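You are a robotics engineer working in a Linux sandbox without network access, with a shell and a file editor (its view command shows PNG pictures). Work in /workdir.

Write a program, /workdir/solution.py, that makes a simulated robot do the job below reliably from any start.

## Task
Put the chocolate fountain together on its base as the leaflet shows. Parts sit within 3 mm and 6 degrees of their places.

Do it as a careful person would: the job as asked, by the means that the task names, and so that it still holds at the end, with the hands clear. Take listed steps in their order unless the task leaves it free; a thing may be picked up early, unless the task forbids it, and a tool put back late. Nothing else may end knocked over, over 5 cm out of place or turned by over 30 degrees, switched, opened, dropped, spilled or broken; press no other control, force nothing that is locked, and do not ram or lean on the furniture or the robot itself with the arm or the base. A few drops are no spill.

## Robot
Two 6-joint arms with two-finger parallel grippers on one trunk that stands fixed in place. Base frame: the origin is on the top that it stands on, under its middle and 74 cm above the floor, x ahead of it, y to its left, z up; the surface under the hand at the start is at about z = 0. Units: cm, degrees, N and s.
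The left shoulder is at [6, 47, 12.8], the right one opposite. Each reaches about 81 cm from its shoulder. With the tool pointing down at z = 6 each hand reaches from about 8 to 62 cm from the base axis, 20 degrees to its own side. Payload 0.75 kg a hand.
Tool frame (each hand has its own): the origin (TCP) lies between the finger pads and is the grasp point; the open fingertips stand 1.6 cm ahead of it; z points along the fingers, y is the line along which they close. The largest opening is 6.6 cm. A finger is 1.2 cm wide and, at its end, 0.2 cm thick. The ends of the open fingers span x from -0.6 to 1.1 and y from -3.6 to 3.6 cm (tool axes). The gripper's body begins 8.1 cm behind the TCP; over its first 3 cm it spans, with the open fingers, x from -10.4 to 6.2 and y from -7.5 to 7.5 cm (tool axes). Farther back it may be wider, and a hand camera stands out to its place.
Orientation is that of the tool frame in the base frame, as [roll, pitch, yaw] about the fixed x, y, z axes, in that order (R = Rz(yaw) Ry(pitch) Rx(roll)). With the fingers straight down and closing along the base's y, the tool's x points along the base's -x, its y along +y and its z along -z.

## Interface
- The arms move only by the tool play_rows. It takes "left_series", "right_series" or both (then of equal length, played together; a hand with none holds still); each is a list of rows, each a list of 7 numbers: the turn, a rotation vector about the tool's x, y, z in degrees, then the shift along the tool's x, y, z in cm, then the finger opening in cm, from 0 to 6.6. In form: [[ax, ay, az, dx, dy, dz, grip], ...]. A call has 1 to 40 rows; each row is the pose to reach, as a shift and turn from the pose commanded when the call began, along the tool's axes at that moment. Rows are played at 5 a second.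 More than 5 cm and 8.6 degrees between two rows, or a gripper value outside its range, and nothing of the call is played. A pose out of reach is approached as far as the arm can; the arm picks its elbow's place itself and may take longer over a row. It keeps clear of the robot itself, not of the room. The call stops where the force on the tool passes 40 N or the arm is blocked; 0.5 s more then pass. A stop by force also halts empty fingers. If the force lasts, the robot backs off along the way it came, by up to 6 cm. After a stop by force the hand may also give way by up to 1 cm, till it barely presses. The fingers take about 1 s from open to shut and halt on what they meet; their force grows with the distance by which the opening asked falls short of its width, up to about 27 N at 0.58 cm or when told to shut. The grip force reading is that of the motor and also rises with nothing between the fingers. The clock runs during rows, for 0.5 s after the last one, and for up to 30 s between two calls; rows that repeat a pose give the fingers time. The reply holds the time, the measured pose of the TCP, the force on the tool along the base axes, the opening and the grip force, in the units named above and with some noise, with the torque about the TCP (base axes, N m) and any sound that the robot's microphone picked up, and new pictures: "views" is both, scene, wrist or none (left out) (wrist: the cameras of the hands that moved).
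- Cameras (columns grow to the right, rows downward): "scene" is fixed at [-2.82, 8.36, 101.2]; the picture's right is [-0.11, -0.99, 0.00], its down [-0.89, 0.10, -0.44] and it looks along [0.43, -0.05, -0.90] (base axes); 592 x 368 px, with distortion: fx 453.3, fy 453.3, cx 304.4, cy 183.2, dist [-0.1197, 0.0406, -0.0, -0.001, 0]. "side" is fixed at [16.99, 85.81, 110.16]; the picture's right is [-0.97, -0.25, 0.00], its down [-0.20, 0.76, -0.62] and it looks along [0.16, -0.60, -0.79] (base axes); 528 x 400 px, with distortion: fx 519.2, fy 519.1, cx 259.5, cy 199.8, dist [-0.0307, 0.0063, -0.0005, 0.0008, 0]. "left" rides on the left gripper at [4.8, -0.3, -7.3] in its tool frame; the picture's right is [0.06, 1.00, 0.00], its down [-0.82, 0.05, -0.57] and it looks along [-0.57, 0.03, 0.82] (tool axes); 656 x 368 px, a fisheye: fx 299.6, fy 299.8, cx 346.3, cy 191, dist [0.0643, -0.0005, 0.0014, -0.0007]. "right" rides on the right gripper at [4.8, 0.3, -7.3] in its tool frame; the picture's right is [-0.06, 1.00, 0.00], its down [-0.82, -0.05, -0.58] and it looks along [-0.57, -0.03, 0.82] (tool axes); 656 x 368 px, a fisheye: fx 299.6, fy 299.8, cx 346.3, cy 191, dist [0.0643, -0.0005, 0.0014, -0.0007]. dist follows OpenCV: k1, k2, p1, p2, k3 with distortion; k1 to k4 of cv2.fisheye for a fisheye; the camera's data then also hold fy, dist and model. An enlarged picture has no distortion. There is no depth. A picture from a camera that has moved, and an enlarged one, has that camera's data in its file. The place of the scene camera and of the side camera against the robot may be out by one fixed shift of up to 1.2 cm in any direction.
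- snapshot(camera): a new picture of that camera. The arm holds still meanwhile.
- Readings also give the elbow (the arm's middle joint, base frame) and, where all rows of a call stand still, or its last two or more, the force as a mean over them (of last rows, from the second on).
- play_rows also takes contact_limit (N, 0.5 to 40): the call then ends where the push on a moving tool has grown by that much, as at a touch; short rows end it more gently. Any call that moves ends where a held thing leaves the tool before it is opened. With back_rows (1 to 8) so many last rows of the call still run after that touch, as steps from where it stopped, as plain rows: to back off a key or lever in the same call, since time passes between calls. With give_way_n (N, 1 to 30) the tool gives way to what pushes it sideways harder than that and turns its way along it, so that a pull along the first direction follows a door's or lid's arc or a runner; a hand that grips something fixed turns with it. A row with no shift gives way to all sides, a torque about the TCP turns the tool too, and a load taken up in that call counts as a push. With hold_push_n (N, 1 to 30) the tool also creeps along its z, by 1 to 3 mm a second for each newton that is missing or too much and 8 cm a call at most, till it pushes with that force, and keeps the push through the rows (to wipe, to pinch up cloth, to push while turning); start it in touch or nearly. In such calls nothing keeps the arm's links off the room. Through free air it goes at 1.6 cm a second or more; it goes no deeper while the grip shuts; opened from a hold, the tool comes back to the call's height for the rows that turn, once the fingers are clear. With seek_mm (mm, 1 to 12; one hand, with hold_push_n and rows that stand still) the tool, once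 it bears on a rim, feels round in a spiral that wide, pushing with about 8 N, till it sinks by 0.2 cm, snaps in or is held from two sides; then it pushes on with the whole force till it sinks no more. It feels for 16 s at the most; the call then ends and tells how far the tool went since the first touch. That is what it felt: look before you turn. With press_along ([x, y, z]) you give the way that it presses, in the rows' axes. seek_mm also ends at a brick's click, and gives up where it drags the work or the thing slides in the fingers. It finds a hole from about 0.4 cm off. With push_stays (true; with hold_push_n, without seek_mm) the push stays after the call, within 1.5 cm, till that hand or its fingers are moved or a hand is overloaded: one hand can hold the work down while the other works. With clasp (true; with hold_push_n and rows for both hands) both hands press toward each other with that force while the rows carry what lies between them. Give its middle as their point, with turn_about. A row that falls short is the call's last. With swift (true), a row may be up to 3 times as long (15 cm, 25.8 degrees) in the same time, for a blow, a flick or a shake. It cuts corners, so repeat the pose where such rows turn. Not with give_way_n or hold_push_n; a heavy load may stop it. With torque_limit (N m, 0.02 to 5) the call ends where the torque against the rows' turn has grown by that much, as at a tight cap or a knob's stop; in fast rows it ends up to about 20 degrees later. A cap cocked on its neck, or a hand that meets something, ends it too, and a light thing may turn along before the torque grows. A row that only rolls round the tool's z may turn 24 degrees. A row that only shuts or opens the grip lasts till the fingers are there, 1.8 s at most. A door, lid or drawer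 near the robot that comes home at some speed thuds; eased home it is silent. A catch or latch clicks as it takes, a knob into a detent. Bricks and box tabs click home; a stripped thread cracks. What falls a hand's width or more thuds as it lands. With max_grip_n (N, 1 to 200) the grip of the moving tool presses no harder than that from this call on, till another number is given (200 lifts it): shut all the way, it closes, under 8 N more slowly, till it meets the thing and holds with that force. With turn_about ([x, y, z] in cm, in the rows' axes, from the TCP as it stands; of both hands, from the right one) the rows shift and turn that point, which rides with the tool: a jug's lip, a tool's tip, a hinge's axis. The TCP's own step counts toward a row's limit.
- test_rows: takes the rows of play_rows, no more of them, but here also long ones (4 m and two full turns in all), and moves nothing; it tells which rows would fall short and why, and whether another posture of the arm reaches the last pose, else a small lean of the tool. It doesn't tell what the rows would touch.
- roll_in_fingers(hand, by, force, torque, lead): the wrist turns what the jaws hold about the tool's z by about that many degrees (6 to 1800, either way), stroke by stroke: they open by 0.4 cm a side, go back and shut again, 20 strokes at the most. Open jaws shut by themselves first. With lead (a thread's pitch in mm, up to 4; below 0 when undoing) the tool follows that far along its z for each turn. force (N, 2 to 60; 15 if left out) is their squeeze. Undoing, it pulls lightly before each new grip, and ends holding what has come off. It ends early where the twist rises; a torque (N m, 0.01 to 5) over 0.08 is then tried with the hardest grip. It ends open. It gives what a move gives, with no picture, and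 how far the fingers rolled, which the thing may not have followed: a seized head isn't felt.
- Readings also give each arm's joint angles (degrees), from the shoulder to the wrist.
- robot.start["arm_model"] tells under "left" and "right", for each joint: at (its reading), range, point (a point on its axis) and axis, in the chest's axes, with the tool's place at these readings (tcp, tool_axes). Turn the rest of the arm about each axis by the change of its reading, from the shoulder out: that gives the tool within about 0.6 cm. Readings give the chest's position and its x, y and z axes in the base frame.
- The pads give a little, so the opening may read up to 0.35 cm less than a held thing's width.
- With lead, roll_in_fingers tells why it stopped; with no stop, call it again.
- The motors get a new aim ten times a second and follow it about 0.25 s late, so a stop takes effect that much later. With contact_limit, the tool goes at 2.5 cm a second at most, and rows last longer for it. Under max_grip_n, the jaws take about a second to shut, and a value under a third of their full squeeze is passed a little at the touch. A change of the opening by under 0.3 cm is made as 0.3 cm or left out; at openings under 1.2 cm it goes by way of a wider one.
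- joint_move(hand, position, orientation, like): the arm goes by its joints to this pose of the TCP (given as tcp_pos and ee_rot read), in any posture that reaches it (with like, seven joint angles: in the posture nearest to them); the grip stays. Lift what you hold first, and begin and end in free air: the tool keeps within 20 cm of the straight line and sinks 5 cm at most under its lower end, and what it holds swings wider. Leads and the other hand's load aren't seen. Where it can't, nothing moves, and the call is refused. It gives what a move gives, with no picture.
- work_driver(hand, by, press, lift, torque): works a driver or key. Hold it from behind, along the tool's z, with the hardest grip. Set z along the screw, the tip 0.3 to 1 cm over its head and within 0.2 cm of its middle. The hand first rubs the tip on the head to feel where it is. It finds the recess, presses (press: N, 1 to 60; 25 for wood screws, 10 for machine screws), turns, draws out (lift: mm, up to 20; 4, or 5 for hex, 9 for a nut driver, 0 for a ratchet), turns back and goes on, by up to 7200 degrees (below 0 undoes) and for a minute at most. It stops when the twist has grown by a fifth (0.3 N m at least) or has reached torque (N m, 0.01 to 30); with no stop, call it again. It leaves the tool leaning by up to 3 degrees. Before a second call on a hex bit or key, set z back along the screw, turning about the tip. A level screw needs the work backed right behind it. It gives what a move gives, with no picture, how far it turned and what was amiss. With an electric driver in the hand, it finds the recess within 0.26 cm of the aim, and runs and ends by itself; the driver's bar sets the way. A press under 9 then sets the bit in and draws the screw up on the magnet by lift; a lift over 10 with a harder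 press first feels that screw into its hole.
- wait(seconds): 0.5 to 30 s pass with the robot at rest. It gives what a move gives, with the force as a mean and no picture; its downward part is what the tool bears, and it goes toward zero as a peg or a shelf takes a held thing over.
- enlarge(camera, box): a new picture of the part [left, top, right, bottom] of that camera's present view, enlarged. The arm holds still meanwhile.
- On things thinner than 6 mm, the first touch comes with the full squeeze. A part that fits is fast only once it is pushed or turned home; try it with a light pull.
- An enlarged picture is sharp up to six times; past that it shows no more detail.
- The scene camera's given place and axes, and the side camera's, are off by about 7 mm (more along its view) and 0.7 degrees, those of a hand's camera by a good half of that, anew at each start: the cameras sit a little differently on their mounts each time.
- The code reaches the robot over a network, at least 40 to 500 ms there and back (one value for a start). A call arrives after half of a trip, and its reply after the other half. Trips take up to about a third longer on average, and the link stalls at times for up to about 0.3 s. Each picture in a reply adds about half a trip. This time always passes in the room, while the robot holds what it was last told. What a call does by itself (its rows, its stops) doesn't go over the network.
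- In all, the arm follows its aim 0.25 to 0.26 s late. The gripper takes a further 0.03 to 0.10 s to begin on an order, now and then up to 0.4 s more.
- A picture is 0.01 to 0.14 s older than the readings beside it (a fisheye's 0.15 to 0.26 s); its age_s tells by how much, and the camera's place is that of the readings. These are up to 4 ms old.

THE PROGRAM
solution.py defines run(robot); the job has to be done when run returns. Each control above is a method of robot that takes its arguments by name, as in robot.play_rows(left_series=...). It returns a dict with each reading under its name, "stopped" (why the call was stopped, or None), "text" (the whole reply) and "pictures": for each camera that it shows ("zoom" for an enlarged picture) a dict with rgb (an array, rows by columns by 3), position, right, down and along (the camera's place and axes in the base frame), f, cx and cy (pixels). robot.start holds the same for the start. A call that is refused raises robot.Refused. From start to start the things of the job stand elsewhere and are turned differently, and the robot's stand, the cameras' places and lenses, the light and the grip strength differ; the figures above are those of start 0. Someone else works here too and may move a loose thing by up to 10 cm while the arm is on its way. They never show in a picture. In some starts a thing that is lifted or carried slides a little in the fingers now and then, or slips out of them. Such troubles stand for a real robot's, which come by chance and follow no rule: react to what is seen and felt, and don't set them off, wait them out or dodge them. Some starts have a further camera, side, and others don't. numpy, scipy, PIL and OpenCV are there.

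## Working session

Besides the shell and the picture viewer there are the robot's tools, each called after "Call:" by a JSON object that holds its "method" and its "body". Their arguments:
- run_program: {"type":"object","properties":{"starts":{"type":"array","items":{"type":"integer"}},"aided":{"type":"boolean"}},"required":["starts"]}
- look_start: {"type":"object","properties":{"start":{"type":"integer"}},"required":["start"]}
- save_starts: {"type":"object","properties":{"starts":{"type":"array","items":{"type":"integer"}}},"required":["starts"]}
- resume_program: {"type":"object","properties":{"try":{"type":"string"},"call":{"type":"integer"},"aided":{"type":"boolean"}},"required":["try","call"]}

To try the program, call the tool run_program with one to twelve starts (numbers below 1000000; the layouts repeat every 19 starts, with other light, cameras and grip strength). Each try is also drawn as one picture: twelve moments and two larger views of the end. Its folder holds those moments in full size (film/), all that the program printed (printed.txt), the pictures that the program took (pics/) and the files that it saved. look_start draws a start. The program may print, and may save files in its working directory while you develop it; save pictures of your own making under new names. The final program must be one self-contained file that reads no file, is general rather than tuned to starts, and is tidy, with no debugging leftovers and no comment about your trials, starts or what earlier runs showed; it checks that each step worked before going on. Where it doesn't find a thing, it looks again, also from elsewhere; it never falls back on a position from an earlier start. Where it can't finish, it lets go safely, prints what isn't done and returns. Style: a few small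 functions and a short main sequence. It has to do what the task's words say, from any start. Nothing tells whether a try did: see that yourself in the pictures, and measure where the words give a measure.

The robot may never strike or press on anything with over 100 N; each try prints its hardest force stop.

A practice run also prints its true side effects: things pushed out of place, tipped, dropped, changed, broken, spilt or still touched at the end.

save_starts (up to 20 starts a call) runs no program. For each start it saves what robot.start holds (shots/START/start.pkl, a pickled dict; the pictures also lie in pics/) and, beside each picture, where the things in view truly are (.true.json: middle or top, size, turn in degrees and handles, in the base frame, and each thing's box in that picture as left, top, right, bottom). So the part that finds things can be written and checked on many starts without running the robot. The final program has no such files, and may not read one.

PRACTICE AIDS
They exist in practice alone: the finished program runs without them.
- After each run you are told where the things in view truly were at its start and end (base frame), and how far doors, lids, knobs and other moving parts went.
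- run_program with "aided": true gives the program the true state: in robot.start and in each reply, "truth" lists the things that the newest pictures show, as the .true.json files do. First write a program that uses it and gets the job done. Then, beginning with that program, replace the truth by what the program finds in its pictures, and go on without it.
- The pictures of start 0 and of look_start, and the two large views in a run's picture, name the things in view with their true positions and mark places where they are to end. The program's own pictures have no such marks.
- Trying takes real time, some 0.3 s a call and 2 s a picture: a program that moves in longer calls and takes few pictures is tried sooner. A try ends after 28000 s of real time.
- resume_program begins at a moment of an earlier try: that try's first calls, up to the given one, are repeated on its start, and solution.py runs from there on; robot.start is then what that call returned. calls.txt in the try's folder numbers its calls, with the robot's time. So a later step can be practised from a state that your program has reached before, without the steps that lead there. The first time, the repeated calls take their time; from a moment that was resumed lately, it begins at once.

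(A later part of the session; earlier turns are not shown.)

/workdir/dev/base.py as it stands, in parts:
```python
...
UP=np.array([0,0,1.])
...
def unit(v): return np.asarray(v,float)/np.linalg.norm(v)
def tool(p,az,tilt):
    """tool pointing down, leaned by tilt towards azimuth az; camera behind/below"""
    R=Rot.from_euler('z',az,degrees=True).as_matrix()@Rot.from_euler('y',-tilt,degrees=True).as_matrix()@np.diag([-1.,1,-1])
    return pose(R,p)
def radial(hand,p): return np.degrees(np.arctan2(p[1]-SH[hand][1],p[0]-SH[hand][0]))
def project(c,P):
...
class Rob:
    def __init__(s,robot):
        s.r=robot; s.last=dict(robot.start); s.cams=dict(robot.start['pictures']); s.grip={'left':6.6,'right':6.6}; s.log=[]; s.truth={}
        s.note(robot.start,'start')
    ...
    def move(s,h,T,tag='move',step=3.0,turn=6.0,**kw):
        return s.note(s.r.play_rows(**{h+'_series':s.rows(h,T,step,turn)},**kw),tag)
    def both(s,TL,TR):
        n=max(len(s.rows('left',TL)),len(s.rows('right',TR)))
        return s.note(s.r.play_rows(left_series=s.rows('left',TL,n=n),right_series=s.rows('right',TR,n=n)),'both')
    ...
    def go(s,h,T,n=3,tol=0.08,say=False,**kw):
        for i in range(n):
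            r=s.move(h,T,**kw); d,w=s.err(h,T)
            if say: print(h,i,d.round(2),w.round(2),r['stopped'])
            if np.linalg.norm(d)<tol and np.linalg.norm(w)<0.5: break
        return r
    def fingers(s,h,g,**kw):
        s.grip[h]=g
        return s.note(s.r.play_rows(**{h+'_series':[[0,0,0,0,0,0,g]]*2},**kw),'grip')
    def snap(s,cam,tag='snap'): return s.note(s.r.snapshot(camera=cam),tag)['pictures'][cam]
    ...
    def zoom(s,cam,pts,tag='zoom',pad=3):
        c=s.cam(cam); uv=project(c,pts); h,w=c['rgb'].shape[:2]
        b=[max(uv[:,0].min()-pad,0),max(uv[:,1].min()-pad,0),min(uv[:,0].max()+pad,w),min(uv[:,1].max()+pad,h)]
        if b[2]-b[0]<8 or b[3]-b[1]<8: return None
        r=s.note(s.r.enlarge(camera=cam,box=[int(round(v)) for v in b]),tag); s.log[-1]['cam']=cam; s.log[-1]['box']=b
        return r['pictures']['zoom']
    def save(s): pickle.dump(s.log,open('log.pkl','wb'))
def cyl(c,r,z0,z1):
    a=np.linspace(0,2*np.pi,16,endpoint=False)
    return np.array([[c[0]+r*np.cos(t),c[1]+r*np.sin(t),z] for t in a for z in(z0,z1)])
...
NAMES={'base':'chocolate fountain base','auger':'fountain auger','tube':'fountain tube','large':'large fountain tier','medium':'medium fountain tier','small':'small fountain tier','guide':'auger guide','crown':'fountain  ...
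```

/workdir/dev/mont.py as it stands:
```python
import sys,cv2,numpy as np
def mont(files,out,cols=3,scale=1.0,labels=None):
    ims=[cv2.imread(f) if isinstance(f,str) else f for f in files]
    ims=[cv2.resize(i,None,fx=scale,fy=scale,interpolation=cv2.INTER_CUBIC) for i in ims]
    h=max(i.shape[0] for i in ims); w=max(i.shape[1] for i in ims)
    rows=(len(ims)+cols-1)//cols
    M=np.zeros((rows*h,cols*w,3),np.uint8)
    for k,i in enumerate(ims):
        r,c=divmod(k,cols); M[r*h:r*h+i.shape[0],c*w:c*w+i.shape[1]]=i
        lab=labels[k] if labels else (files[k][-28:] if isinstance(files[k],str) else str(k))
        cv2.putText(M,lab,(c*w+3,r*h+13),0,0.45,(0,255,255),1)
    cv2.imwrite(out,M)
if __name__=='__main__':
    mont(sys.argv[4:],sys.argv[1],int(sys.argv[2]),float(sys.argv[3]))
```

Call:
{"method": "run_program", "body": {"starts": [1,2,6], "aided": true}}

```text
start 1: the program ran to its end; ended at 21 s after 21 calls; force stops 0; side effects: none; picture: runs/003_start1/film.png
truly, at the start (base frame, cm): chocolate fountain base middle [31.1, 10.5, 4.9], turned 91.0 degrees; fountain auger middle [42.6, 23.9, 8.9], turned -90.0 degrees; fountain tube middle [45.8, 3.7, 8.5], turned -176.0 degrees; large fountain tier middle [40.5, 38.8, 2.6], turned 25.0 degrees; medium fountain tier middle [29.4, -25.4, 2.6], turned 79.0 degrees; small fountain tier middle [43.5, -17.1, 2.6], turned 90.0 degrees; auger guide middle [34.6, 26.5, 1.9], turned 21.0 degrees; fountain crown middle [26.9, -6.9, 2.8], turned -105.0 degrees; blue parts board middle [36.5, 8.9, 1.2], turned -90.0 degrees; fountain leaflet middle [67.3, 20.2, 28.6], turned -86.0 degrees; waffle iron lid middle [72.0, -9.9, 24.2], turned to -0.0 degrees (shut 0.0, open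 100.0); waffle iron middle [72.0, -11.6, 18.9], turned 180.0 degrees; waffle iron cord middle [68.0, -27.0, 16.9]; waffle iron plug middle [69.0, -32.3, 24.3], turned 180.0 degrees
truly, at the end (base frame, cm): chocolate fountain base middle [31.1, 10.5, 4.9], turned 91.0 degrees; fountain auger middle [42.6, 23.9, 8.9], turned -90.0 degrees; fountain tube middle [45.8, 3.7, 8.5], turned -176.0 degrees; large fountain tier middle [40.5, 38.8, 2.6], turned 25.0 degrees; medium fountain tier middle [29.4, -25.4, 2.6], turned 79.0 degrees; small fountain tier middle [43.5, -17.1, 2.6], turned 90.0 degrees; auger guide middle [34.6, 26.5, 1.9], turned 21.0 degrees; fountain crown middle [26.9, -6.9, 2.8], turned -105.0 degrees
truly, parts that move: waffle iron lid turns from 0 (shut) to 100 (open) degrees: -0 at the start, -0 to -0 on the way, -0 at the end
clock: 5.6
left_tcp_pos: [23.73, 61.82, 25.45]
left_ee_rot: [-179.1, -1.0, -140.2]
left_wrist_force: [-0.9, -1.3, -1.1]
left_ft_torque: [-0.06, 0.05, 0.02]
left_finger_gap: 6.61
left_finger_force: 0.0
left_joint angles: [-40.7, -23.3, 0.0, 108.2, 0.9, 96.2, -0.8]
left_elbow: [1.09, 42.78, 42.7]
right_tcp_pos: [23.69, -61.94, 25.43]
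right_ee_rot: [178.8, -1.1, 140.3]
right_wrist_force: [-2.2, 2.6, -1.8]
right_ft_torque: [0.09, 0.09, 0.0]
right_finger_gap: 6.61
right_finger_force: 0.0
right_joint angles: [-41.2, -23.2, 0.0, 108.1, 1.2, 96.2, -1.4]
right_elbow: [1.2, -42.79, 42.73]
left joints allow a turn about the tool's z of: [170.0, -170.0]
right joints allow a turn about the tool's z of: [170.0, -170.0]
chest position: [-0.0, 0.0, 12.78]
chest axes: [[1.0, 0.0, 0.0], [0.0, 1.0, 0.0], [0.0, 0.0, 1.0]]

start 2: the program ran to its end; ended at 7 s after 21 calls; force stops 0; side effects: none; picture: runs/003_start2/film.png
truly, at the start (base frame, cm): chocolate fountain base middle [34.5, 9.9, 4.9], turned -88.0 degrees; fountain auger middle [39.0, 25.0, 8.9], turned -88.0 degrees; fountain tube middle [41.6, -5.7, 8.5], turned 105.0 degrees; large fountain tier middle [40.5, 37.0, 2.6], turned -15.0 degrees; medium fountain tier middle [28.8, -18.3, 2.6], turned -88.0 degrees; small fountain tier middle [46.2, -23.1, 2.6], turned -22.0 degrees; auger guide middle [33.3, 23.3, 1.9], turned -120.0 degrees; fountain crown middle [22.8, 25.9, 2.8], turned 27.0 degrees; blue parts board middle [33.5, 9.8, 1.2], turned -88.0 degrees; fountain leaflet middle [67.2, 19.4, 28.6], turned -84.0 degrees; waffle iron cord middle [68.0, -27.0, 16.9]; waffle iron lid middle [72.0, -9.9, 24.2], turned to -0.0 degrees (shut 0.0, open 100.0); waffle iron middle [72.0, -11.6, 18.9], turned 180.0 degrees; waffle iron plug middle [69.0, -32.3, 24.3], turned 180.0 degrees
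truly, at the end (base frame, cm): chocolate fountain base middle [34.5, 9.9, 4.9], turned -88.0 degrees; fountain auger middle [39.0, 25.0, 8.9], turned -88.0 degrees; fountain tube middle [41.6, -5.7, 8.5], turned 105.0 degrees; large fountain tier middle [40.5, 37.0, 2.6], turned -15.0 degrees; medium fountain tier middle [28.8, -18.3, 2.6], turned -88.0 degrees; small fountain tier middle [46.2, -23.1, 2.6], turned -22.0 degrees; auger guide middle [33.3, 23.3, 1.9], turned -120.0 degrees; fountain crown middle [22.8, 25.9, 2.8], turned 27.0 degrees
truly, parts that move: waffle iron lid turns from 0 (shut) to 100 (open) degrees: -0 at the start, -0 to -0 on the way, -0 at the end
clock: 5.2
left_tcp_pos: [23.62, 61.76, 25.31]
left_ee_rot: [-179.0, -1.1, -139.8]
left_wrist_force: [-1.4, 0.0, -1.9]
left_ft_torque: [-0.06, 0.09, -0.04]
left_finger_gap: 6.59
left_finger_force: 0.0
left_joint angles: [-40.9, -23.5, 0.0, 108.6, 1.0, 96.1, -0.6]
left_elbow: [1.12, 42.72, 42.71]
right_tcp_pos: [23.61, -61.99, 25.37]
right_ee_rot: [179.0, -1.3, 139.9]
right_wrist_force: [-1.6, 1.2, -2.0]
right_ft_torque: [0.05, 0.06, -0.03]
right_finger_gap: 6.59
right_finger_force: 0.1
right_joint angles: [-41.3, -23.1, 0.0, 108.1, 1.0, 96.3, -1.2]
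right_elbow: [1.31, -42.79, 42.7]
left joints allow a turn about the tool's z of: [170.0, -170.0]
right joints allow a turn about the tool's z of: [170.0, -170.0]
chest position: [0.01, 0.0, 12.81]
chest axes: [[1.0, 0.0, 0.0], [0.0, 1.0, 0.0], [0.0, 0.0, 1.0]]

start 6: the program ran to its end; ended at 7 s after 21 calls; force stops 0; side effects: none; picture: runs/003_start6/film.png
truly, at the start (base frame, cm): chocolate fountain base middle [34.6, 6.1, 4.9], turned -17.0 degrees; fountain auger middle [37.5, 24.0, 8.9], turned -90.0 degrees; fountain tube middle [35.5, -10.9, 8.5], turned 69.0 degrees; large fountain tier middle [26.3, 39.8, 2.6], turned -147.0 degrees; medium fountain tier middle [23.6, -17.9, 2.6], turned 17.0 degrees; small fountain tier middle [40.1, -23.5, 2.6], turned 45.0 degrees; auger guide middle [41.9, 29.8, 1.9], turned -143.0 degrees; fountain crown middle [17.1, -1.5, 2.3], turned 144.0 degrees; blue parts board middle [31.5, 9.0, 1.2], turned -90.0 degrees; fountain leaflet middle [61.0, 19.3, 28.6], turned -86.0 degrees; waffle iron lid middle [67.0, -9.9, 24.2], turned to -0.0 degrees (shut 0.0, open 100.0); waffle iron middle [67.0, -11.6, 18.9], turned 180.0 degrees; waffle iron cord middle [63.0, -27.0, 16.9]; waffle iron plug middle [64.0, -32.3, 24.3], turned 180.0 degrees
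truly, at the end (base frame, cm): chocolate fountain base middle [34.6, 6.1, 4.9], turned -17.0 degrees; fountain auger middle [37.5, 24.0, 8.9], turned -90.0 degrees; fountain tube middle [35.5, -10.9, 8.5], turned 69.0 degrees; large fountain tier middle [26.3, 39.8, 2.6], turned -147.0 degrees; medium fountain tier middle [23.6, -17.9, 2.6], turned 17.0 degrees; small fountain tier middle [40.1, -23.5, 2.6], turned 45.0 degrees; auger guide middle [41.9, 29.8, 1.9], turned -143.0 degrees; fountain crown middle [17.1, -1.5, 2.3], turned 144.0 degrees
truly, parts that move: waffle iron lid turns from 0 (shut) to 100 (open) degrees: -0 at the start, -0 to -0 on the way, -0 at the end
clock: 5.4
left_tcp_pos: [23.61, 61.81, 25.44]
left_ee_rot: [-178.9, -1.1, -140.3]
left_wrist_force: [-1.7, -1.5, -1.3]
left_ft_torque: [-0.03, 0.09, 0.02]
left_finger_gap: 6.59
left_finger_force: 0.1
left_joint angles: [-41.0, -23.4, 0.0, 108.2, 1.1, 96.4, -1.2]
left_elbow: [1.12, 42.8, 42.7]
right_tcp_pos: [23.7, -61.74, 25.4]
right_ee_rot: [178.9, -1.2, 139.8]
right_wrist_force: [-1.7, 1.9, -2.2]
right_ft_torque: [0.11, 0.04, 0.02]
right_finger_gap: 6.59
right_finger_force: 0.0
right_joint angles: [-40.7, -23.3, 0.0, 108.3, 1.1, 96.4, -0.5]
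right_elbow: [1.1, -42.8, 42.7]
left joints allow a turn about the tool's z of: [170.0, -170.0]
right joints allow a turn about the tool's z of: [170.0, -170.0]
chest position: [-0.01, 0.01, 12.79]
chest axes: [[1.0, 0.0, 0.0], [0.0, 1.0, 0.0], [0.0, 0.0, 1.0]]
```

```bash
cd /workdir; ls runs/003_start1; python3 dev/mont.py view/a.png 3 1 runs/003_start1/pics/0{13,14,15,16,17,18,19,20,21}_zoom.png
```

```text
calls.txt
film
film.png
log.pkl
pics
printed.txt
solution.py[ WARN:0@0.051] global loadsave.cpp:275 findDecoder imread_('runs/003_start1/pics/019_zoom.png'): can't open/read file: check file path/integrity
Traceback (most recent call last):
  File "/workdir/dev/mont.py", line 14, in <module>
    mont(sys.argv[4:],sys.argv[1],int(sys.argv[2]),float(sys.argv[3]))
    ~~~~^^^^^^^^^^^^^^^^^^^^^^^^^^^^^^^^^^^^^^^^^^^^^^^^^^^^^^^^^^^^^^
  File "/workdir/dev/mont.py", line 4, in mont
    ims=[cv2.resize(i,None,fx=scale,fy=scale,interpolation=cv2.INTER_CUBIC) for i in ims]
         ~~~~~~~~~~^^^^^^^^^^^^^^^^^^^^^^^^^^^^^^^^^^^^^^^^^^^^^^^^^^^^^^^^
cv2.error: OpenCV(4.12.0) /io/opencv/modules/imgproc/src/resize.cpp:4208: error: (-215:Assertion failed) !ssize.empty() in function 'resize'
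```

View /workdir/view/a.png

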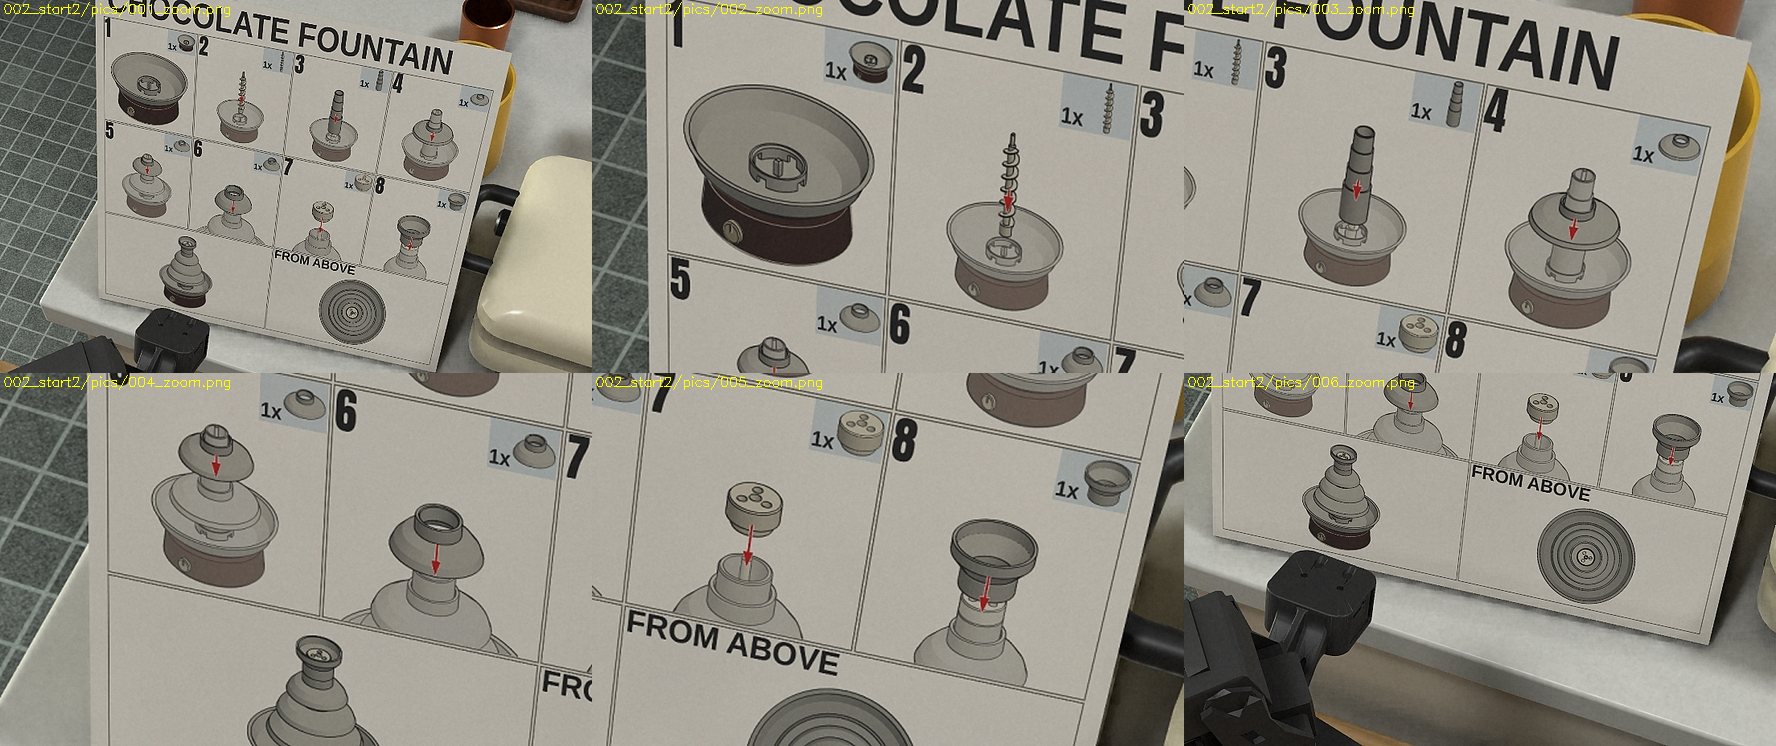

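```bash
cd /workdir; cat > dev/rect.py <<'E'
import sys; sys.path.insert(0,'dev')
from base import *
from mont import mont
def rect(c,centre,r,z0,z1,ppc):
    v=np.array(centre)-c['position']; v[2]=0; v=unit(v); right=np.cross(v,UP)
    xs=np.arange(-r,r,1/ppc); zs=np.arange(z1,z0,-1/ppc)
    P=np.array([centre[0],centre[1],0])+xs[None,:,None]*right+zs[:,None,None]*UP
    uv=project(c,P).astype(np.float32)
    im=cv2.remap(c['rgb'],uv[...,0],uv[...,1],cv2.INTER_CUBIC)[...,::-1].copy()
    for x in np.arange(-int(r),r): 
        X=int((x+r)*ppc); im[-6:,X]=(0,255,255); cv2.putText(im,'%d'%x,(X-4,im.shape[0]-8),0,0.35,(0,255,255))
    for z in np.arange(np.ceil(z0),z1):
        Y=int((z1-z)*ppc); im[Y,:8]=(0,255,255); cv2.putText(im,'%d'%z,(9,Y+4),0,0.35,(0,255,255))
    return im
if __name__=='__main__':
    L=pickle.load(open('runs/003_start1/log.pkl','rb'))
    ims=[e['pictures']['zoom']['rgb'][...,::-1] for e in L if e.get('cam')=='side']
    print([(e['tag'],e['pictures']['zoom']['f']) for e in L if e.get('cam')=='side'])
    mont(ims,'view/a.png',3,1)
E
python3 dev/rect.py
```

```text
[('base', 1779.7), ('auger', 2543.7), ('tube', 2301.1), ('large', 2181.1), ('medium', 3171.1), ('small', 3268.5), ('guide', 5379.9), ('crown', 4127.4), ('base', 4517.9)]
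```

View /workdir/view/a.png

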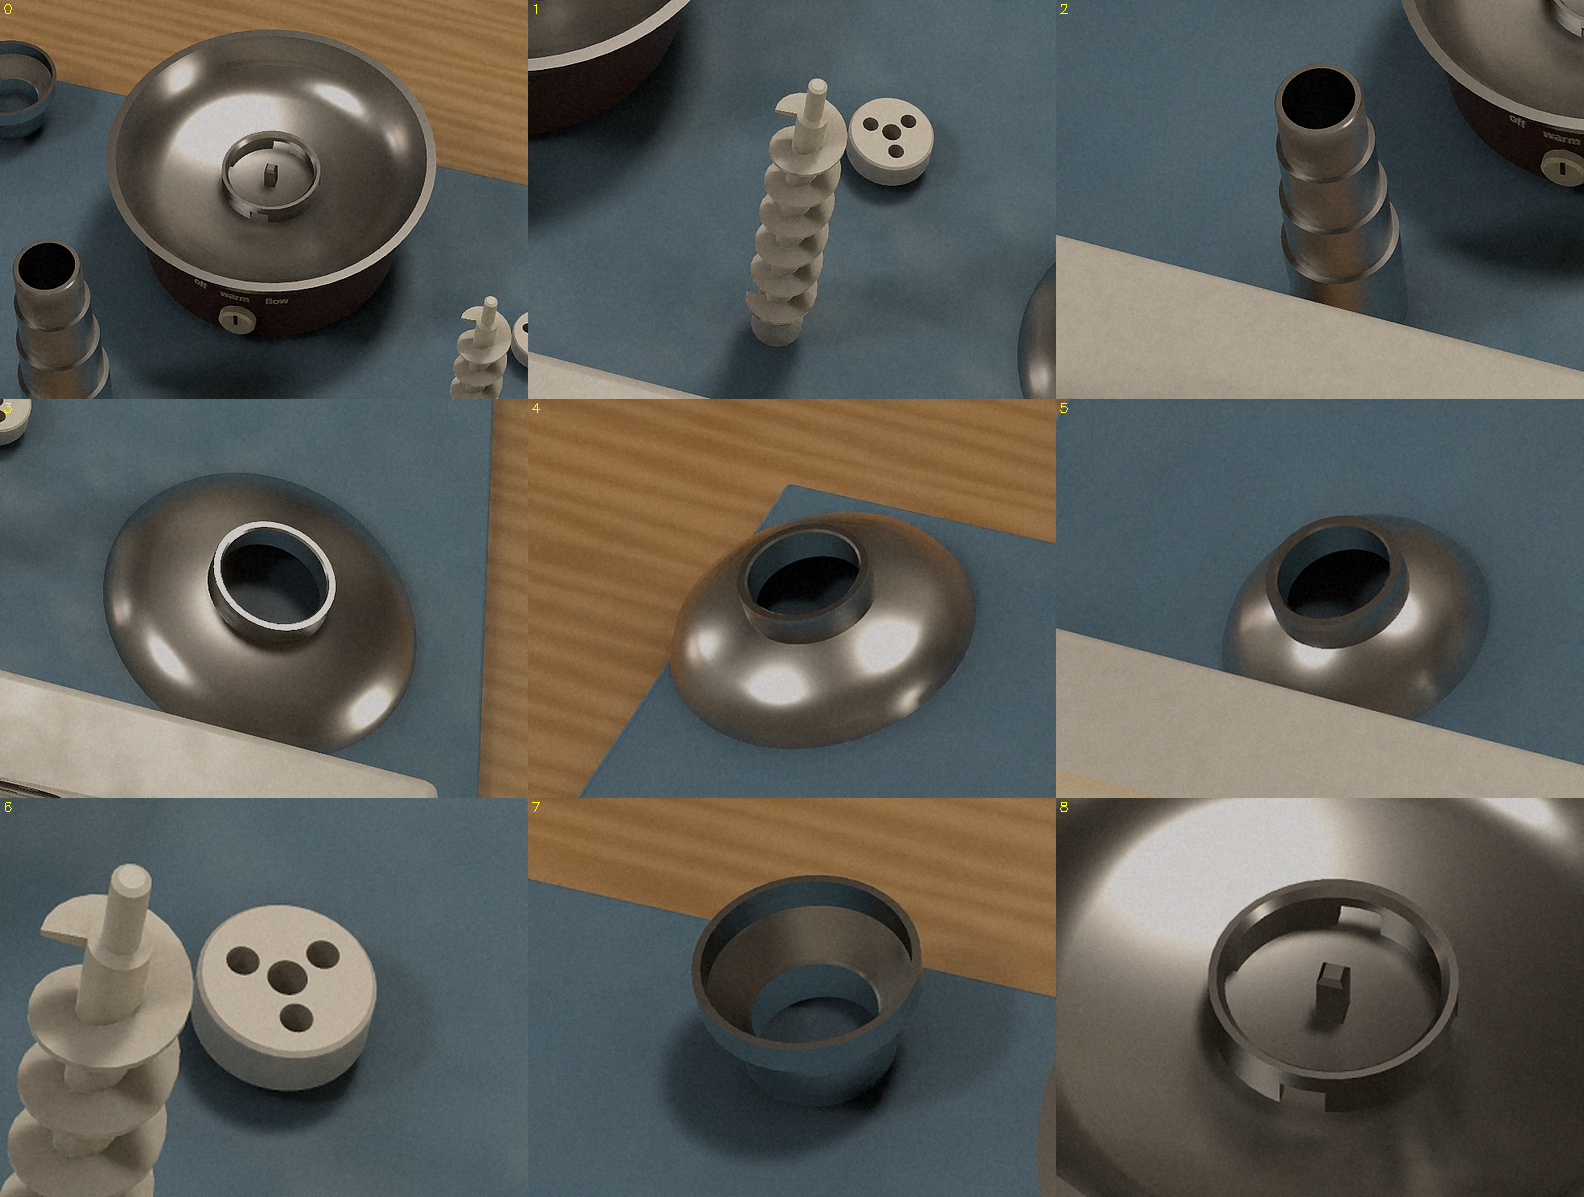

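```bash
cd /workdir; cat > dev/e2.py <<'E'
OTHER={'left':'right','right':'left'}
def campose(h,target,az,dist,elev):
    """tool pose so that the camera looks at target from dist, pitched down by elev"""
    T=tool([0,0,0],az,55-elev)
    along=T[:3,:3]@np.array([-0.57,0,0.82]); c=np.array(target)-dist*along
    T[:3,3]=c-T[:3,:3]@np.array([4.8,0,-7.3]); return T
def shift(T,d): T=T.copy(); T[:3,3]+=d; return T
GR={'auger':(13.0,30,1.2,15.8),'tube':(13.0,45,2.3,15),'large':(2.9,30,6.4,3.1),'medium':(2.9,35,5.2,3.1),'small':(2.9,40,4,3.1),'guide':(1.4,30,1.6,1.8),'crown':(3.1,25,2.9,3.5)}
def show(R,k,back=True):
    t=R.truth[NAMES[k]]; c=np.array(t['centre']); h='left' if c[1]>8 else 'right'; o=OTHER[h]
    gz,tilt,r,H=GR[k]
    p=np.array([c[0],c[1],1+gz]); az=radial(h,p)
    T=tool(p,az,tilt); zt=T[:3,2]
    if H<10: T[:3,3]-=zt*1.0
    R.go(h,shift(T,-zt*8+UP*(8 if H<10 else 0)),n=2); R.snap(h,k+'_pre')
    R.go(h,shift(T,-zt*4),n=2); R.snap(h,k+'_pre2'); R.go(h,T,n=3,say=True); R.snap(h,k+'_at')
    r0=R.fingers(h,0); print(k,'gap',r0[h+'_finger_gap'],r0[h+'_finger_force'],R.truth[NAMES[k]]); G=R.T(h)
    R.move(h,shift(G,UP*4),step=1); R.snap(h,k+'_held'); print(R.truth[NAMES[k]])
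    R.move(h,shift(G,UP*(26-G[2,3]+(8 if H>10 else 0))))
    sg=1 if h=='left' else -1
    mid=np.array([28,sg*4,24.])
    S=tool(mid+UP*(gz-H/2),radial(h,mid),tilt)
    if H<10: S[:3,3]-=S[:3,2]
    R.go(h,S,n=2)
    dist=18 if H>10 or r>5 else 16
    C=campose(o,mid,radial(o,mid),dist+6,0); R.go(o,C,n=2); R.snap(o,k+'_side'); print(R.truth[NAMES[k]])
    cc=np.array(R.truth[NAMES[k]]['centre'])
    R.zoom(o,cyl(cc,r+2,cc[2]-H/2-2,cc[2]+H/2+2),k+'_side')
    if H>10:
        R.zoom(o,cyl(cc,r+2,cc[2]-H/2-2,cc[2]),k+'_side'); R.zoom(o,cyl(cc,r+2,cc[2],cc[2]+H/2+2),k+'_side')
    # underside
    m2=np.array([26,sg*10,32.]); U=tool(m2,-sg*90,tilt+60); R.go(h,U,n=2)
    foot=m2+Rot.from_euler('z',-sg*90,degrees=True).apply([np.sin(np.radians(60)),0,-np.cos(np.radians(60))])*gz
    C=campose(o,foot,sg*75,20,-10); R.go(o,C,n=2); R.snap(o,k+'_under')
    rr=r+1.8; R.zoom(o,cyl(foot,rr*0.8,foot[2]-rr*0.8,foot[2]+rr*0.8),k+'_under')
    R.go(o,shift(campose(o,mid,radial(o,mid),38,0),UP*4),n=1)
    R.go(h,S,n=1)
    return h,G
def run(robot):
    R=Rob(robot)
    try:
        R.both(tool([26,28,30],-40,20),tool([26,-26,30],45,20)); R.snap('scene')
        for k in ('tube','small','medium','large','crown','auger','guide'):
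            h,G=show(R,k)
            if k=='auger':
                b=np.array(R.truth[NAMES['base']]['centre']); R.move(h,tool([b[0]+3,b[1],24.5],radial(h,b),30)); G=R.T(h)
            else:
                R.move(h,shift(G,UP*(30-G[2,3]))); R.go(h,shift(G,UP*2),n=2); r=R.move(h,shift(G,-UP*0.2),step=0.5)
            R.fingers(h,6.6); R.move(h,shift(R.T(h),-G[:3,2]*6)); R.move(h,shift(R.T(h),UP*(30-R.T(h)[2,3])))
    finally: R.save()
E
cat dev/base.py dev/e2.py > solution.py
```

```text
(no output)
```

Call:
{"method": "run_program", "body": {"starts": [2], "aided": true}}

```text
start 2: the program ran to its end; ended at 326 s after 246 calls; force stops 1, the hardest at 40 N; side effects: none; picture: runs/004_start2/film.png
truly, at the start (base frame, cm): chocolate fountain base middle [34.5, 9.9, 4.9], turned -88.0 degrees; fountain auger middle [39.0, 25.0, 8.9], turned -88.0 degrees; fountain tube middle [41.6, -5.7, 8.5], turned 105.0 degrees; large fountain tier middle [40.5, 37.0, 2.6], turned -15.0 degrees; medium fountain tier middle [28.8, -18.3, 2.6], turned -88.0 degrees; small fountain tier middle [46.2, -23.1, 2.6], turned -22.0 degrees; auger guide middle [33.3, 23.3, 1.9], turned -120.0 degrees; fountain crown middle [22.8, 25.9, 2.8], turned 27.0 degrees; blue parts board middle [33.5, 9.8, 1.2], turned -88.0 degrees; fountain leaflet middle [67.2, 19.4, 28.6], turned -84.0 degrees; waffle iron cord middle [68.0, -27.0, 16.9]; waffle iron lid middle [72.0, -9.9, 24.2], turned to -0.0 degrees (shut 0.0, open 100.0); waffle iron middle [72.0, -11.6, 18.9], turned 180.0 degrees; waffle iron plug middle [69.0, -32.3, 24.3], turned 180.0 degrees
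truly, at the end (base frame, cm): chocolate fountain base middle [34.5, 9.9, 4.9], turned -88.0 degrees; fountain auger middle [53.8, 30.1, 0.2], turned 0.0 degrees; fountain tube middle [51.3, 1.5, 2.3], turned 179.0 degrees; large fountain tier middle [40.7, 36.5, 2.6], turned -11.0 degrees; medium fountain tier middle [32.7, -33.0, 2.1], turned -98.0 degrees; small fountain tier middle [46.4, -23.5, 2.6], turned -24.0 degrees; auger guide middle [37.4, 18.7, 1.9], turned -170.0 degrees; fountain crown middle [22.7, 25.7, 2.8], turned 25.0 degrees; blue parts board middle [33.5, 9.8, 1.2], turned -88.0 degrees; fountain leaflet middle [67.2, 19.4, 28.6], turned -84.0 degrees
truly, parts that move: waffle iron lid turns from 0 (shut) to 100 (open) degrees: -0 at the start, -0 to -0 on the way, -0 at the end; waffle iron dial turns from 0 (shut) to 90 (open) degrees: 0 at the start, 0 to 0 on the way, 0 at the end; top baking drawer slides from 0 (shut) to 392 (open) mm: 0 at the start, 0 to 0 on the way, 0 at the end
1.0, 4.1]}
{'name': 'medium fountain tier', 'centre': [28.7, -18.5, 5.7], 'size': [10.4, 10.4, 3.1], 'yaw': -88.0, 'tilt': 1, 'foot_top_z': [4.1, 7.4]}
{'name': 'medium fountain tier', 'centre': [27.8, -3.9, 24.1], 'size': [10.4, 10.4, 3.1], 'yaw': -75.0, 'tilt': 1, 'foot_top_z': [22.4, 25.7]}
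left 0 [ 0.45 -0.22  0.26] [ 0.   -0.62 -0.07] None
left 1 [ 0.13 -0.07  0.25] [ 0.22 -0.48 -0.17] None
left 2 [-0.12 -0.01  0.05] [-0.17  0.05 -0.26] None
large gap 4.79 33.0 {'name': 'large fountain tier', 'centre': [40.6, 36.6, 2.6], 'size': [12.8, 12.8, 3.1], 'yaw': -15.0, 'tilt': 0, 'foot_top_z': [1.0, 4.2]}
{'name': 'large fountain tier', 'centre': [40.2, 36.6, 5.8], 'size': [12.8, 12.8, 3.1], 'yaw': -15.0, 'tilt': 1, 'foot_top_z': [4.1, 7.4]}
{'name': 'large fountain tier', 'centre': [28.0, 3.8, 24.1], 'size': [12.8, 12.8, 3.1], 'yaw': -60.0, 'tilt': 0, 'foot_top_z': [22.5, 25.7]}
left 0 [ 0.14  0.06 -0.06] [-0.1  -0.2   0.37] None
left 1 [0.01 0.03 0.02] [-0.06  0.07 -0.22] None
crown gap 5.64 33.0 {'name': 'fountain crown', 'centre': [22.7, 25.8, 2.8], 'size': [5.8, 5.8, 3.5], 'yaw': 27.0, 'tilt': 0, 'foot_top_z': [1.0, 4.5]}
{'name': 'fountain crown', 'centre': [22.4, 26.5, 6.0], 'size': [5.8, 5.8, 3.5], 'yaw': 27.0, 'tilt': 1, 'foot_top_z': [4.1, 7.8]}
{'name': 'fountain crown', 'centre': [28.0, 3.8, 24.2], 'size': [5.8, 5.8, 3.5], 'yaw': 17.0, 'tilt': 1, 'foot_top_z': [22.4, 26.0]}
left 0 [ 0.09 -0.2  -0.18] [-0.1   0.31 -0.04] None
left 1 [ 0.1  -0.12  0.27] [-0.29 -0.28 -0.04] None
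left 2 [ 0.01 -0.08  0.15] [-0.35 -0.37 -0.14] None
auger gap 2.28 33.4 {'name': 'fountain auger', 'centre': [38.9, 24.9, 8.9], 'size': [2.4, 2.4, 15.8], 'yaw': -88.0, 'tilt': 1, 'foot_top_z': [1.0, 16.9]}
{'name': 'fountain auger', 'centre': [38.9, 25.0, 12.1], 'size': [2.4, 2.4, 15.8], 'yaw': -88.0, 'tilt': 1, 'foot_top_z': [4.2, 20.0]}
{'name': 'fountain auger', 'centre': [53.8, 30.1, 0.2], 'size': [2.4, 2.4, 15.8], 'yaw': 0.0, 'tilt': 90, 'foot_top_z': [-1.3, 1.7]}
left 0 [ 0.54 -0.36  0.28] [-0.52 -0.74 -0.01] None
left 1 [-0.01  0.06  0.05] [-0.13 -0.02 -0.01] None
guide gap 2.98 33.2 {'name': 'auger guide', 'centre': [33.0, 23.0, 1.9], 'size': [3.2, 3.2, 1.8], 'yaw': -120.0, 'tilt': 0, 'foot_top_z': [1.0, 2.8]}
{'name': 'auger guide', 'centre': [33.0, 23.2, 5.1], 'size': [3.2, 3.2, 1.8], 'yaw': -119.0, 'tilt': 1, 'foot_top_z': [4.2, 6.0]}
{'name': 'auger guide', 'centre': [27.9, 3.8, 24.5], 'size': [3.2, 3.2, 1.8], 'yaw': -140.0, 'tilt': 1, 'foot_top_z': [23.6, 25.4]}
```

```bash
cd /workdir; head -c 2500 runs/004_start2/printed.txt | cut -c1-200; python3 - <<'E'
import pickle
L=pickle.load(open('runs/004_start2/log.pkl','rb'))
for i,e in enumerate(L):
    if e['stopped'] or 'sound' in e['text'] or 'thud' in e['text']: print(i,e['tag'],e['clock'],e['stopped'],[l for l in e['text'].split('\n') if not l.startswith(('left','right','chest','clock'))])
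E
```

```text
right 0 [0.11 0.12 0.21] [ 0.1  -0.18  0.17] None
right 1 [-0.11 -0.14 -0.11] [-0.32  0.09  0.2 ] None
right 2 [-0.04 -0.24 -0.11] [-0.27  0.14 -0.33] None
tube gap 3.53 33.0 {'name': 'fountain tube', 'centre': [41.7, -5.8, 8.5], 'size': [4.6, 4.6, 15.0], 'yaw': 105.0, 'tilt': 1, 'foot_top_z': [1.0, 16.1]}
{'name': 'fountain tube', 'centre': [41.5, -5.9, 10.6], 'size': [4.6, 4.6, 15.0], 'yaw': 105.0, 'tilt': 1, 'foot_top_z': [3.0, 18.2]}
{'name': 'fountain tube', 'centre': [51.3, 1.5, 2.3], 'size': [4.6, 4.6, 15.0], 'yaw': 179.0, 'tilt': 90, 'foot_top_z': [-0.5, 5.2]}
right 0 [0.19 0.21 0.29] [ 0.21 -0.81  0.34] None
right 1 [-0.1   0.12  0.11] [ 0.26  0.16 -0.01] None
right 2 [-0.14  0.07  0.06] [-0.05  0.09  0.23] None
small gap 3.91 32.8 {'name': 'small fountain tier', 'centre': [46.5, -23.6, 2.6], 'size': [8.0, 8.0, 3.1], 'yaw': -22.0, 'tilt': 1, 'foot_top_z': [0.9, 4.2]}
{'name': 'small fountain tier', 'centre': [46.1, -23.6, 5.5], 'size': [8.0, 8.0, 3.1], 'yaw': -22.0, 'tilt': 2, 'foot_top_z': [3.7, 7.3]}
{'name': 'small fountain tier', 'centre': [27.7, -4.0, 24.2], 'size': [8.0, 8.0, 3.1], 'yaw': 10.0, 'tilt': 4, 'foot_top_z': [22.3, 26.1]}
right 0 [0.3  0.55 0.5 ] [ 0.63 -0.5   0.14] None
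right 1 [-0.25 -0.03 -0.06] [0.07 0.25 0.41] None
right 2 [ 0.06 -0.23 -0.03] [ 0.05  0.06 -0.71] None
medium gap 4.33 32.8 {'name': 'medium fountain tier', 'centre': [29.0, -18.4, 2.6], 'size': [10.4, 10.4, 3.1], 'yaw': -88.0, 'tilt': 0, 'foot_top_z': [1.0, 4.1]}
{'name': 'medium fountain tier', 'centre': [28.7, -18.5, 5.7], 'size': [10.4, 10.4, 3.1], 'yaw': -88.0, 'tilt': 1, 'foot_top_z': [4.1, 7.4]}
{'name': 'medium fountain tier', 'centre': [27.8, -3.9, 24.1], 'size': [10.4, 10.4, 3.1], 'yaw': -75.0, 'tilt': 1, 'foot_top_z': [22.4, 25.7]}
left 0 [ 0.45 -0.22  0.26] [ 0.   -0.62 -0.07] None
left 1 [ 0.13 -0.07  0.25] [ 0.22 -0.48 -0.17] None
left 2 [-0.12 -0.01  0.05] [-0.17  0.05 -0.26] None
large gap 4.79 33.0 {'name': 'large fountain tier', 'centre': [40.6, 36.6, 2.6], 'size': [12.8, 12.8, 3.1], 'yaw': -15.0, 'tilt': 0, 'foot_top_z': [1.0, 4.2]}
{'name': 'large fountain tier', 'centre': [40.2, 36.6, 5.8], 'size': [12.8, 12.8, 3.1], 'yaw': -15.0, 'tilt': 1, 'foot_top_z': [4.1, 7.4]}
{'name': 'large fountain tier', 'centre': [28.0, 3.8, 24.1], 'size': [12.8, 12.8, 3.1], 'yaw': -60.0, 'tilt': 0, 'foot_top_z': [22.5, 25.7]}
left 0 [ 0.14  0.06 -0.06] [-0.1  -0.2   0.37] None
left 1 [0.01 0.03 0.02] [-0.06  0.07 -0.22] None
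crown gap 5.64 33.0 {'name': 'fountain 
16 move 17.6 stopped in row 8 (right hand): the held thing left the tool; the commanded pose is now the measured one ['heard: thud', 'stopped in row 8 (right hand): the held thing left the tool; the commanded pose is now the measured one']
104 move 134.4 stopped in row 10 (right hand): the held thing left the tool; the commanded pose is now the measured one ['stopped in row 10 (right hand): the held thing left the tool; the commanded pose is now the measured one']
107 grip 138.4 stopped in row 1 (right hand): the force on the tool passed its limit at 40 N (the readings are from after the stop); the commanded pose is now the measured one ['stops so far: 1, the hardest at 40 N', 'stopped in row 1 (right hand): the force on the tool passed its limit at 40 N (the readings are from after the stop); the commanded pose is now the measured one']
123 move 157.7 None ['heard: thud', 'stops so far: 1, the hardest at 40 N']
192 move 252.9 stopped in row 8 (left hand): the held thing left the tool; the commanded pose is now the measured one ['heard: thud', 'stops so far: 1, the hardest at 40 N', 'stopped in row 8 (left hand): the held thing left the tool; the commanded pose is now the measured one']
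241 move 317.2 stopped in row 11 (left hand): the held thing left the tool; the commanded pose is now the measured one ['stops so far: 1, the hardest at 40 N', 'stopped in row 11 (left hand): the held thing left the tool; the commanded pose is now the measured one']
```

View /workdir/runs/004_start2/film.png

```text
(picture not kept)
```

```bash
cd /workdir; python3 - <<'E'
import pickle,sys
sys.path.insert(0,'dev')
from mont import mont
L=pickle.load(open('runs/004_start2/log.pkl','rb'))
def tr(e,n):
    for t in e.get('truth') or []:
        if n in t['name']: return t['centre'],t['tilt']
for a,b,h,n in ((13,18,'right','tube'),(101,108,'right','medium'),(189,194,'left','fountain auger'),(238,244,'left','guide')):
    for i in range(a,b):
        e=L[i]; print(i,e['tag'],e['clock'],e[h+'_tcp_pos'],e[h+'_ee_rot'],e[h+'_finger_gap'],e[h+'_wrist_force'],[round(x) for x in e[h+'_joint angles']],tr(e,n))
    print()
ims=[];lab=[]
for e in L:
    if e['tag'].endswith('_held'):
        ims.append(list(e['pictures'].values())[0]['rgb'][...,::-1]); lab.append(e['tag'])
mont(ims,'view/a.png',3,0.9,lab)
E
```

```text
13 grip 12.9 [41.62, -5.44, 14.1] [179.9, 45.3, -130.3] 3.53 [-0.3, 0.9, 1.3] [49, 14, 0, 100, 1, 21, -1] ([41.7, -5.8, 8.5], 1)
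14 move 14.7 [41.54, -5.52, 16.14] [179.9, 43.4, -130.2] 3.53 [0.4, 0.1, -4.3] [49, 13, 0, 96, 1, 27, -1] ([41.5, -5.9, 10.6], 1)
15 tube_held 14.7 [41.54, -5.52, 16.14] [179.9, 43.4, -130.2] 3.53 [0.4, 0.1, -4.3] [49, 13, 0, 96, 1, 27, -1] ([41.5, -5.9, 10.6], 1)
16 move 17.6 [41.4, -5.78, 35.42] [-179.9, 46.8, -130.5] 0.0 [1.7, 1.0, 1.7] [49, 9, 0, 66, 0, 58, 0] ([52.4, 1.6, 2.3], 90)
17 move 19.5 [28.17, -3.78, 29.07] [-179.7, 44.2, -117.0] 0.0 [0.8, 4.1, 1.3] [63, -2, 0, 92, 0, 46, 0] ([51.3, 1.5, 2.3], 90)

101 move 126.2 [25.99, -10.01, 31.7] [2.4, 85.1, 92.5] 4.33 [0.5, 0.6, -1.5] [40, -12, 0, 129, 116, 57, -126] ([27.0, -8.2, 31.6], 61)
102 move 129.7 [27.82, -4.87, 26.09] [179.8, 35.0, -117.7] 4.33 [-1.3, -3.4, -1.5] [63, 0, 0, 91, 0, 54, 0] ([28.0, -4.4, 23.9], 1)
103 move 131.7 [28.53, -17.94, 29.78] [179.9, 35.0, -128.1] 4.33 [1.4, 2.4, 1.0] [52, -20, 0, 104, 0, 61, 0] ([28.7, -17.5, 27.5], 1)
104 move 134.4 [28.39, -18.54, 7.47] [179.6, 35.7, -128.5] 2.2 [0.9, 0.7, 1.8] [52, -8, 0, 138, 1, 14, -1] ([28.9, -18.1, 2.6], 0)
105 move 135.3 [28.51, -18.54, 7.02] [179.8, 35.3, -128.6] 0.0 [0.4, -1.5, 1.7] [52, -7, 0, 139, 0, 13, 0] ([28.9, -18.1, 2.6], 0)
106 move 137.3 [28.45, -18.43, 4.67] [179.8, 35.4, -128.8] 0.0 [-1.1, -2.5, 0.2] [52, -3, 0, 140, -1, 7, 2] ([28.9, -18.1, 2.6], 0)
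107 grip 138.4 [28.7, -18.01, 5.31] [179.7, 36.8, -128.6] 2.45 [-0.6, -0.9, -0.2] [52, -3, 0, 140, 0, 7, 0] ([29.1, -18.2, 2.6], 0)

189 grip 248.5 [38.96, 24.98, 13.88] [-180.0, 29.6, 146.0] 2.28 [-1.4, -0.3, -0.1] [34, -7, 0, 121, 0, 37, -1] ([38.9, 24.9, 8.9], 1)
190 move 250.2 [38.96, 25.0, 17.03] [-179.9, 28.5, 146.0] 2.28 [0.6, -0.9, -3.4] [34, -9, 0, 116, 0, 44, -1] ([38.9, 25.0, 12.1], 1)
191 auger_held 250.2 [38.96, 25.0, 17.03] [-179.9, 28.5, 146.0] 2.28 [0.6, -0.9, -3.4] [34, -9, 0, 116, 0, 44, -1] ([38.9, 25.0, 12.1], 1)
192 move 252.9 [38.71, 25.18, 33.58] [-179.9, 30.6, 146.1] 0.0 [-1.0, 0.5, -1.4] [34, -11, 0, 87, 0, 74, 0] ([53.8, 30.1, 0.2], 90)
193 move 255.7 [27.88, 4.33, 29.0] [179.5, 29.6, 117.0] 0.0 [-2.1, 3.7, -1.6] [63, 5, 0, 77, -1, 68, 0] ([53.8, 30.1, 0.2], 90)

238 move 308.6 [26.02, 10.03, 31.83] [-52.3, 89.7, -142.5] 2.98 [0.9, 0.2, 0.2] [40, -14, 0, 126, 108, 54, -119] ([25.1, 8.3, 30.5], 58)
239 move 312.1 [27.92, 4.71, 24.98] [179.9, 29.3, 117.3] 2.98 [-2.0, 3.6, -2.3] [63, 4, 0, 86, 0, 61, 0] ([28.1, 4.4, 23.6], 1)
240 move 314.5 [33.38, 23.06, 29.95] [-179.7, 30.0, 139.2] 2.98 [2.6, -1.5, 2.1] [41, -18, 0, 100, 0, 68, 0] ([33.7, 22.9, 28.6], 1)
241 move 317.2 [32.8, 23.42, 5.83] [-179.6, 30.6, 139.2] 0.0 [0.1, 0.5, 2.3] [41, -5, 0, 137, 0, 17, 0] ([37.4, 18.7, 1.9], 180)
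242 move 318.4 [33.0, 23.6, 5.3] [179.8, 30.1, 139.2] 0.0 [-2.0, 1.5, 0.7] [41, -4, 0, 137, -1, 17, 1] ([37.4, 18.7, 1.9], 180)
243 move 320.1 [33.29, 23.29, 3.43] [180.0, 30.5, 139.2] 0.0 [0.6, 0.1, 2.4] [41, 0, 0, 138, -1, 12, 1] ([37.4, 18.7, 1.9], 180)
```

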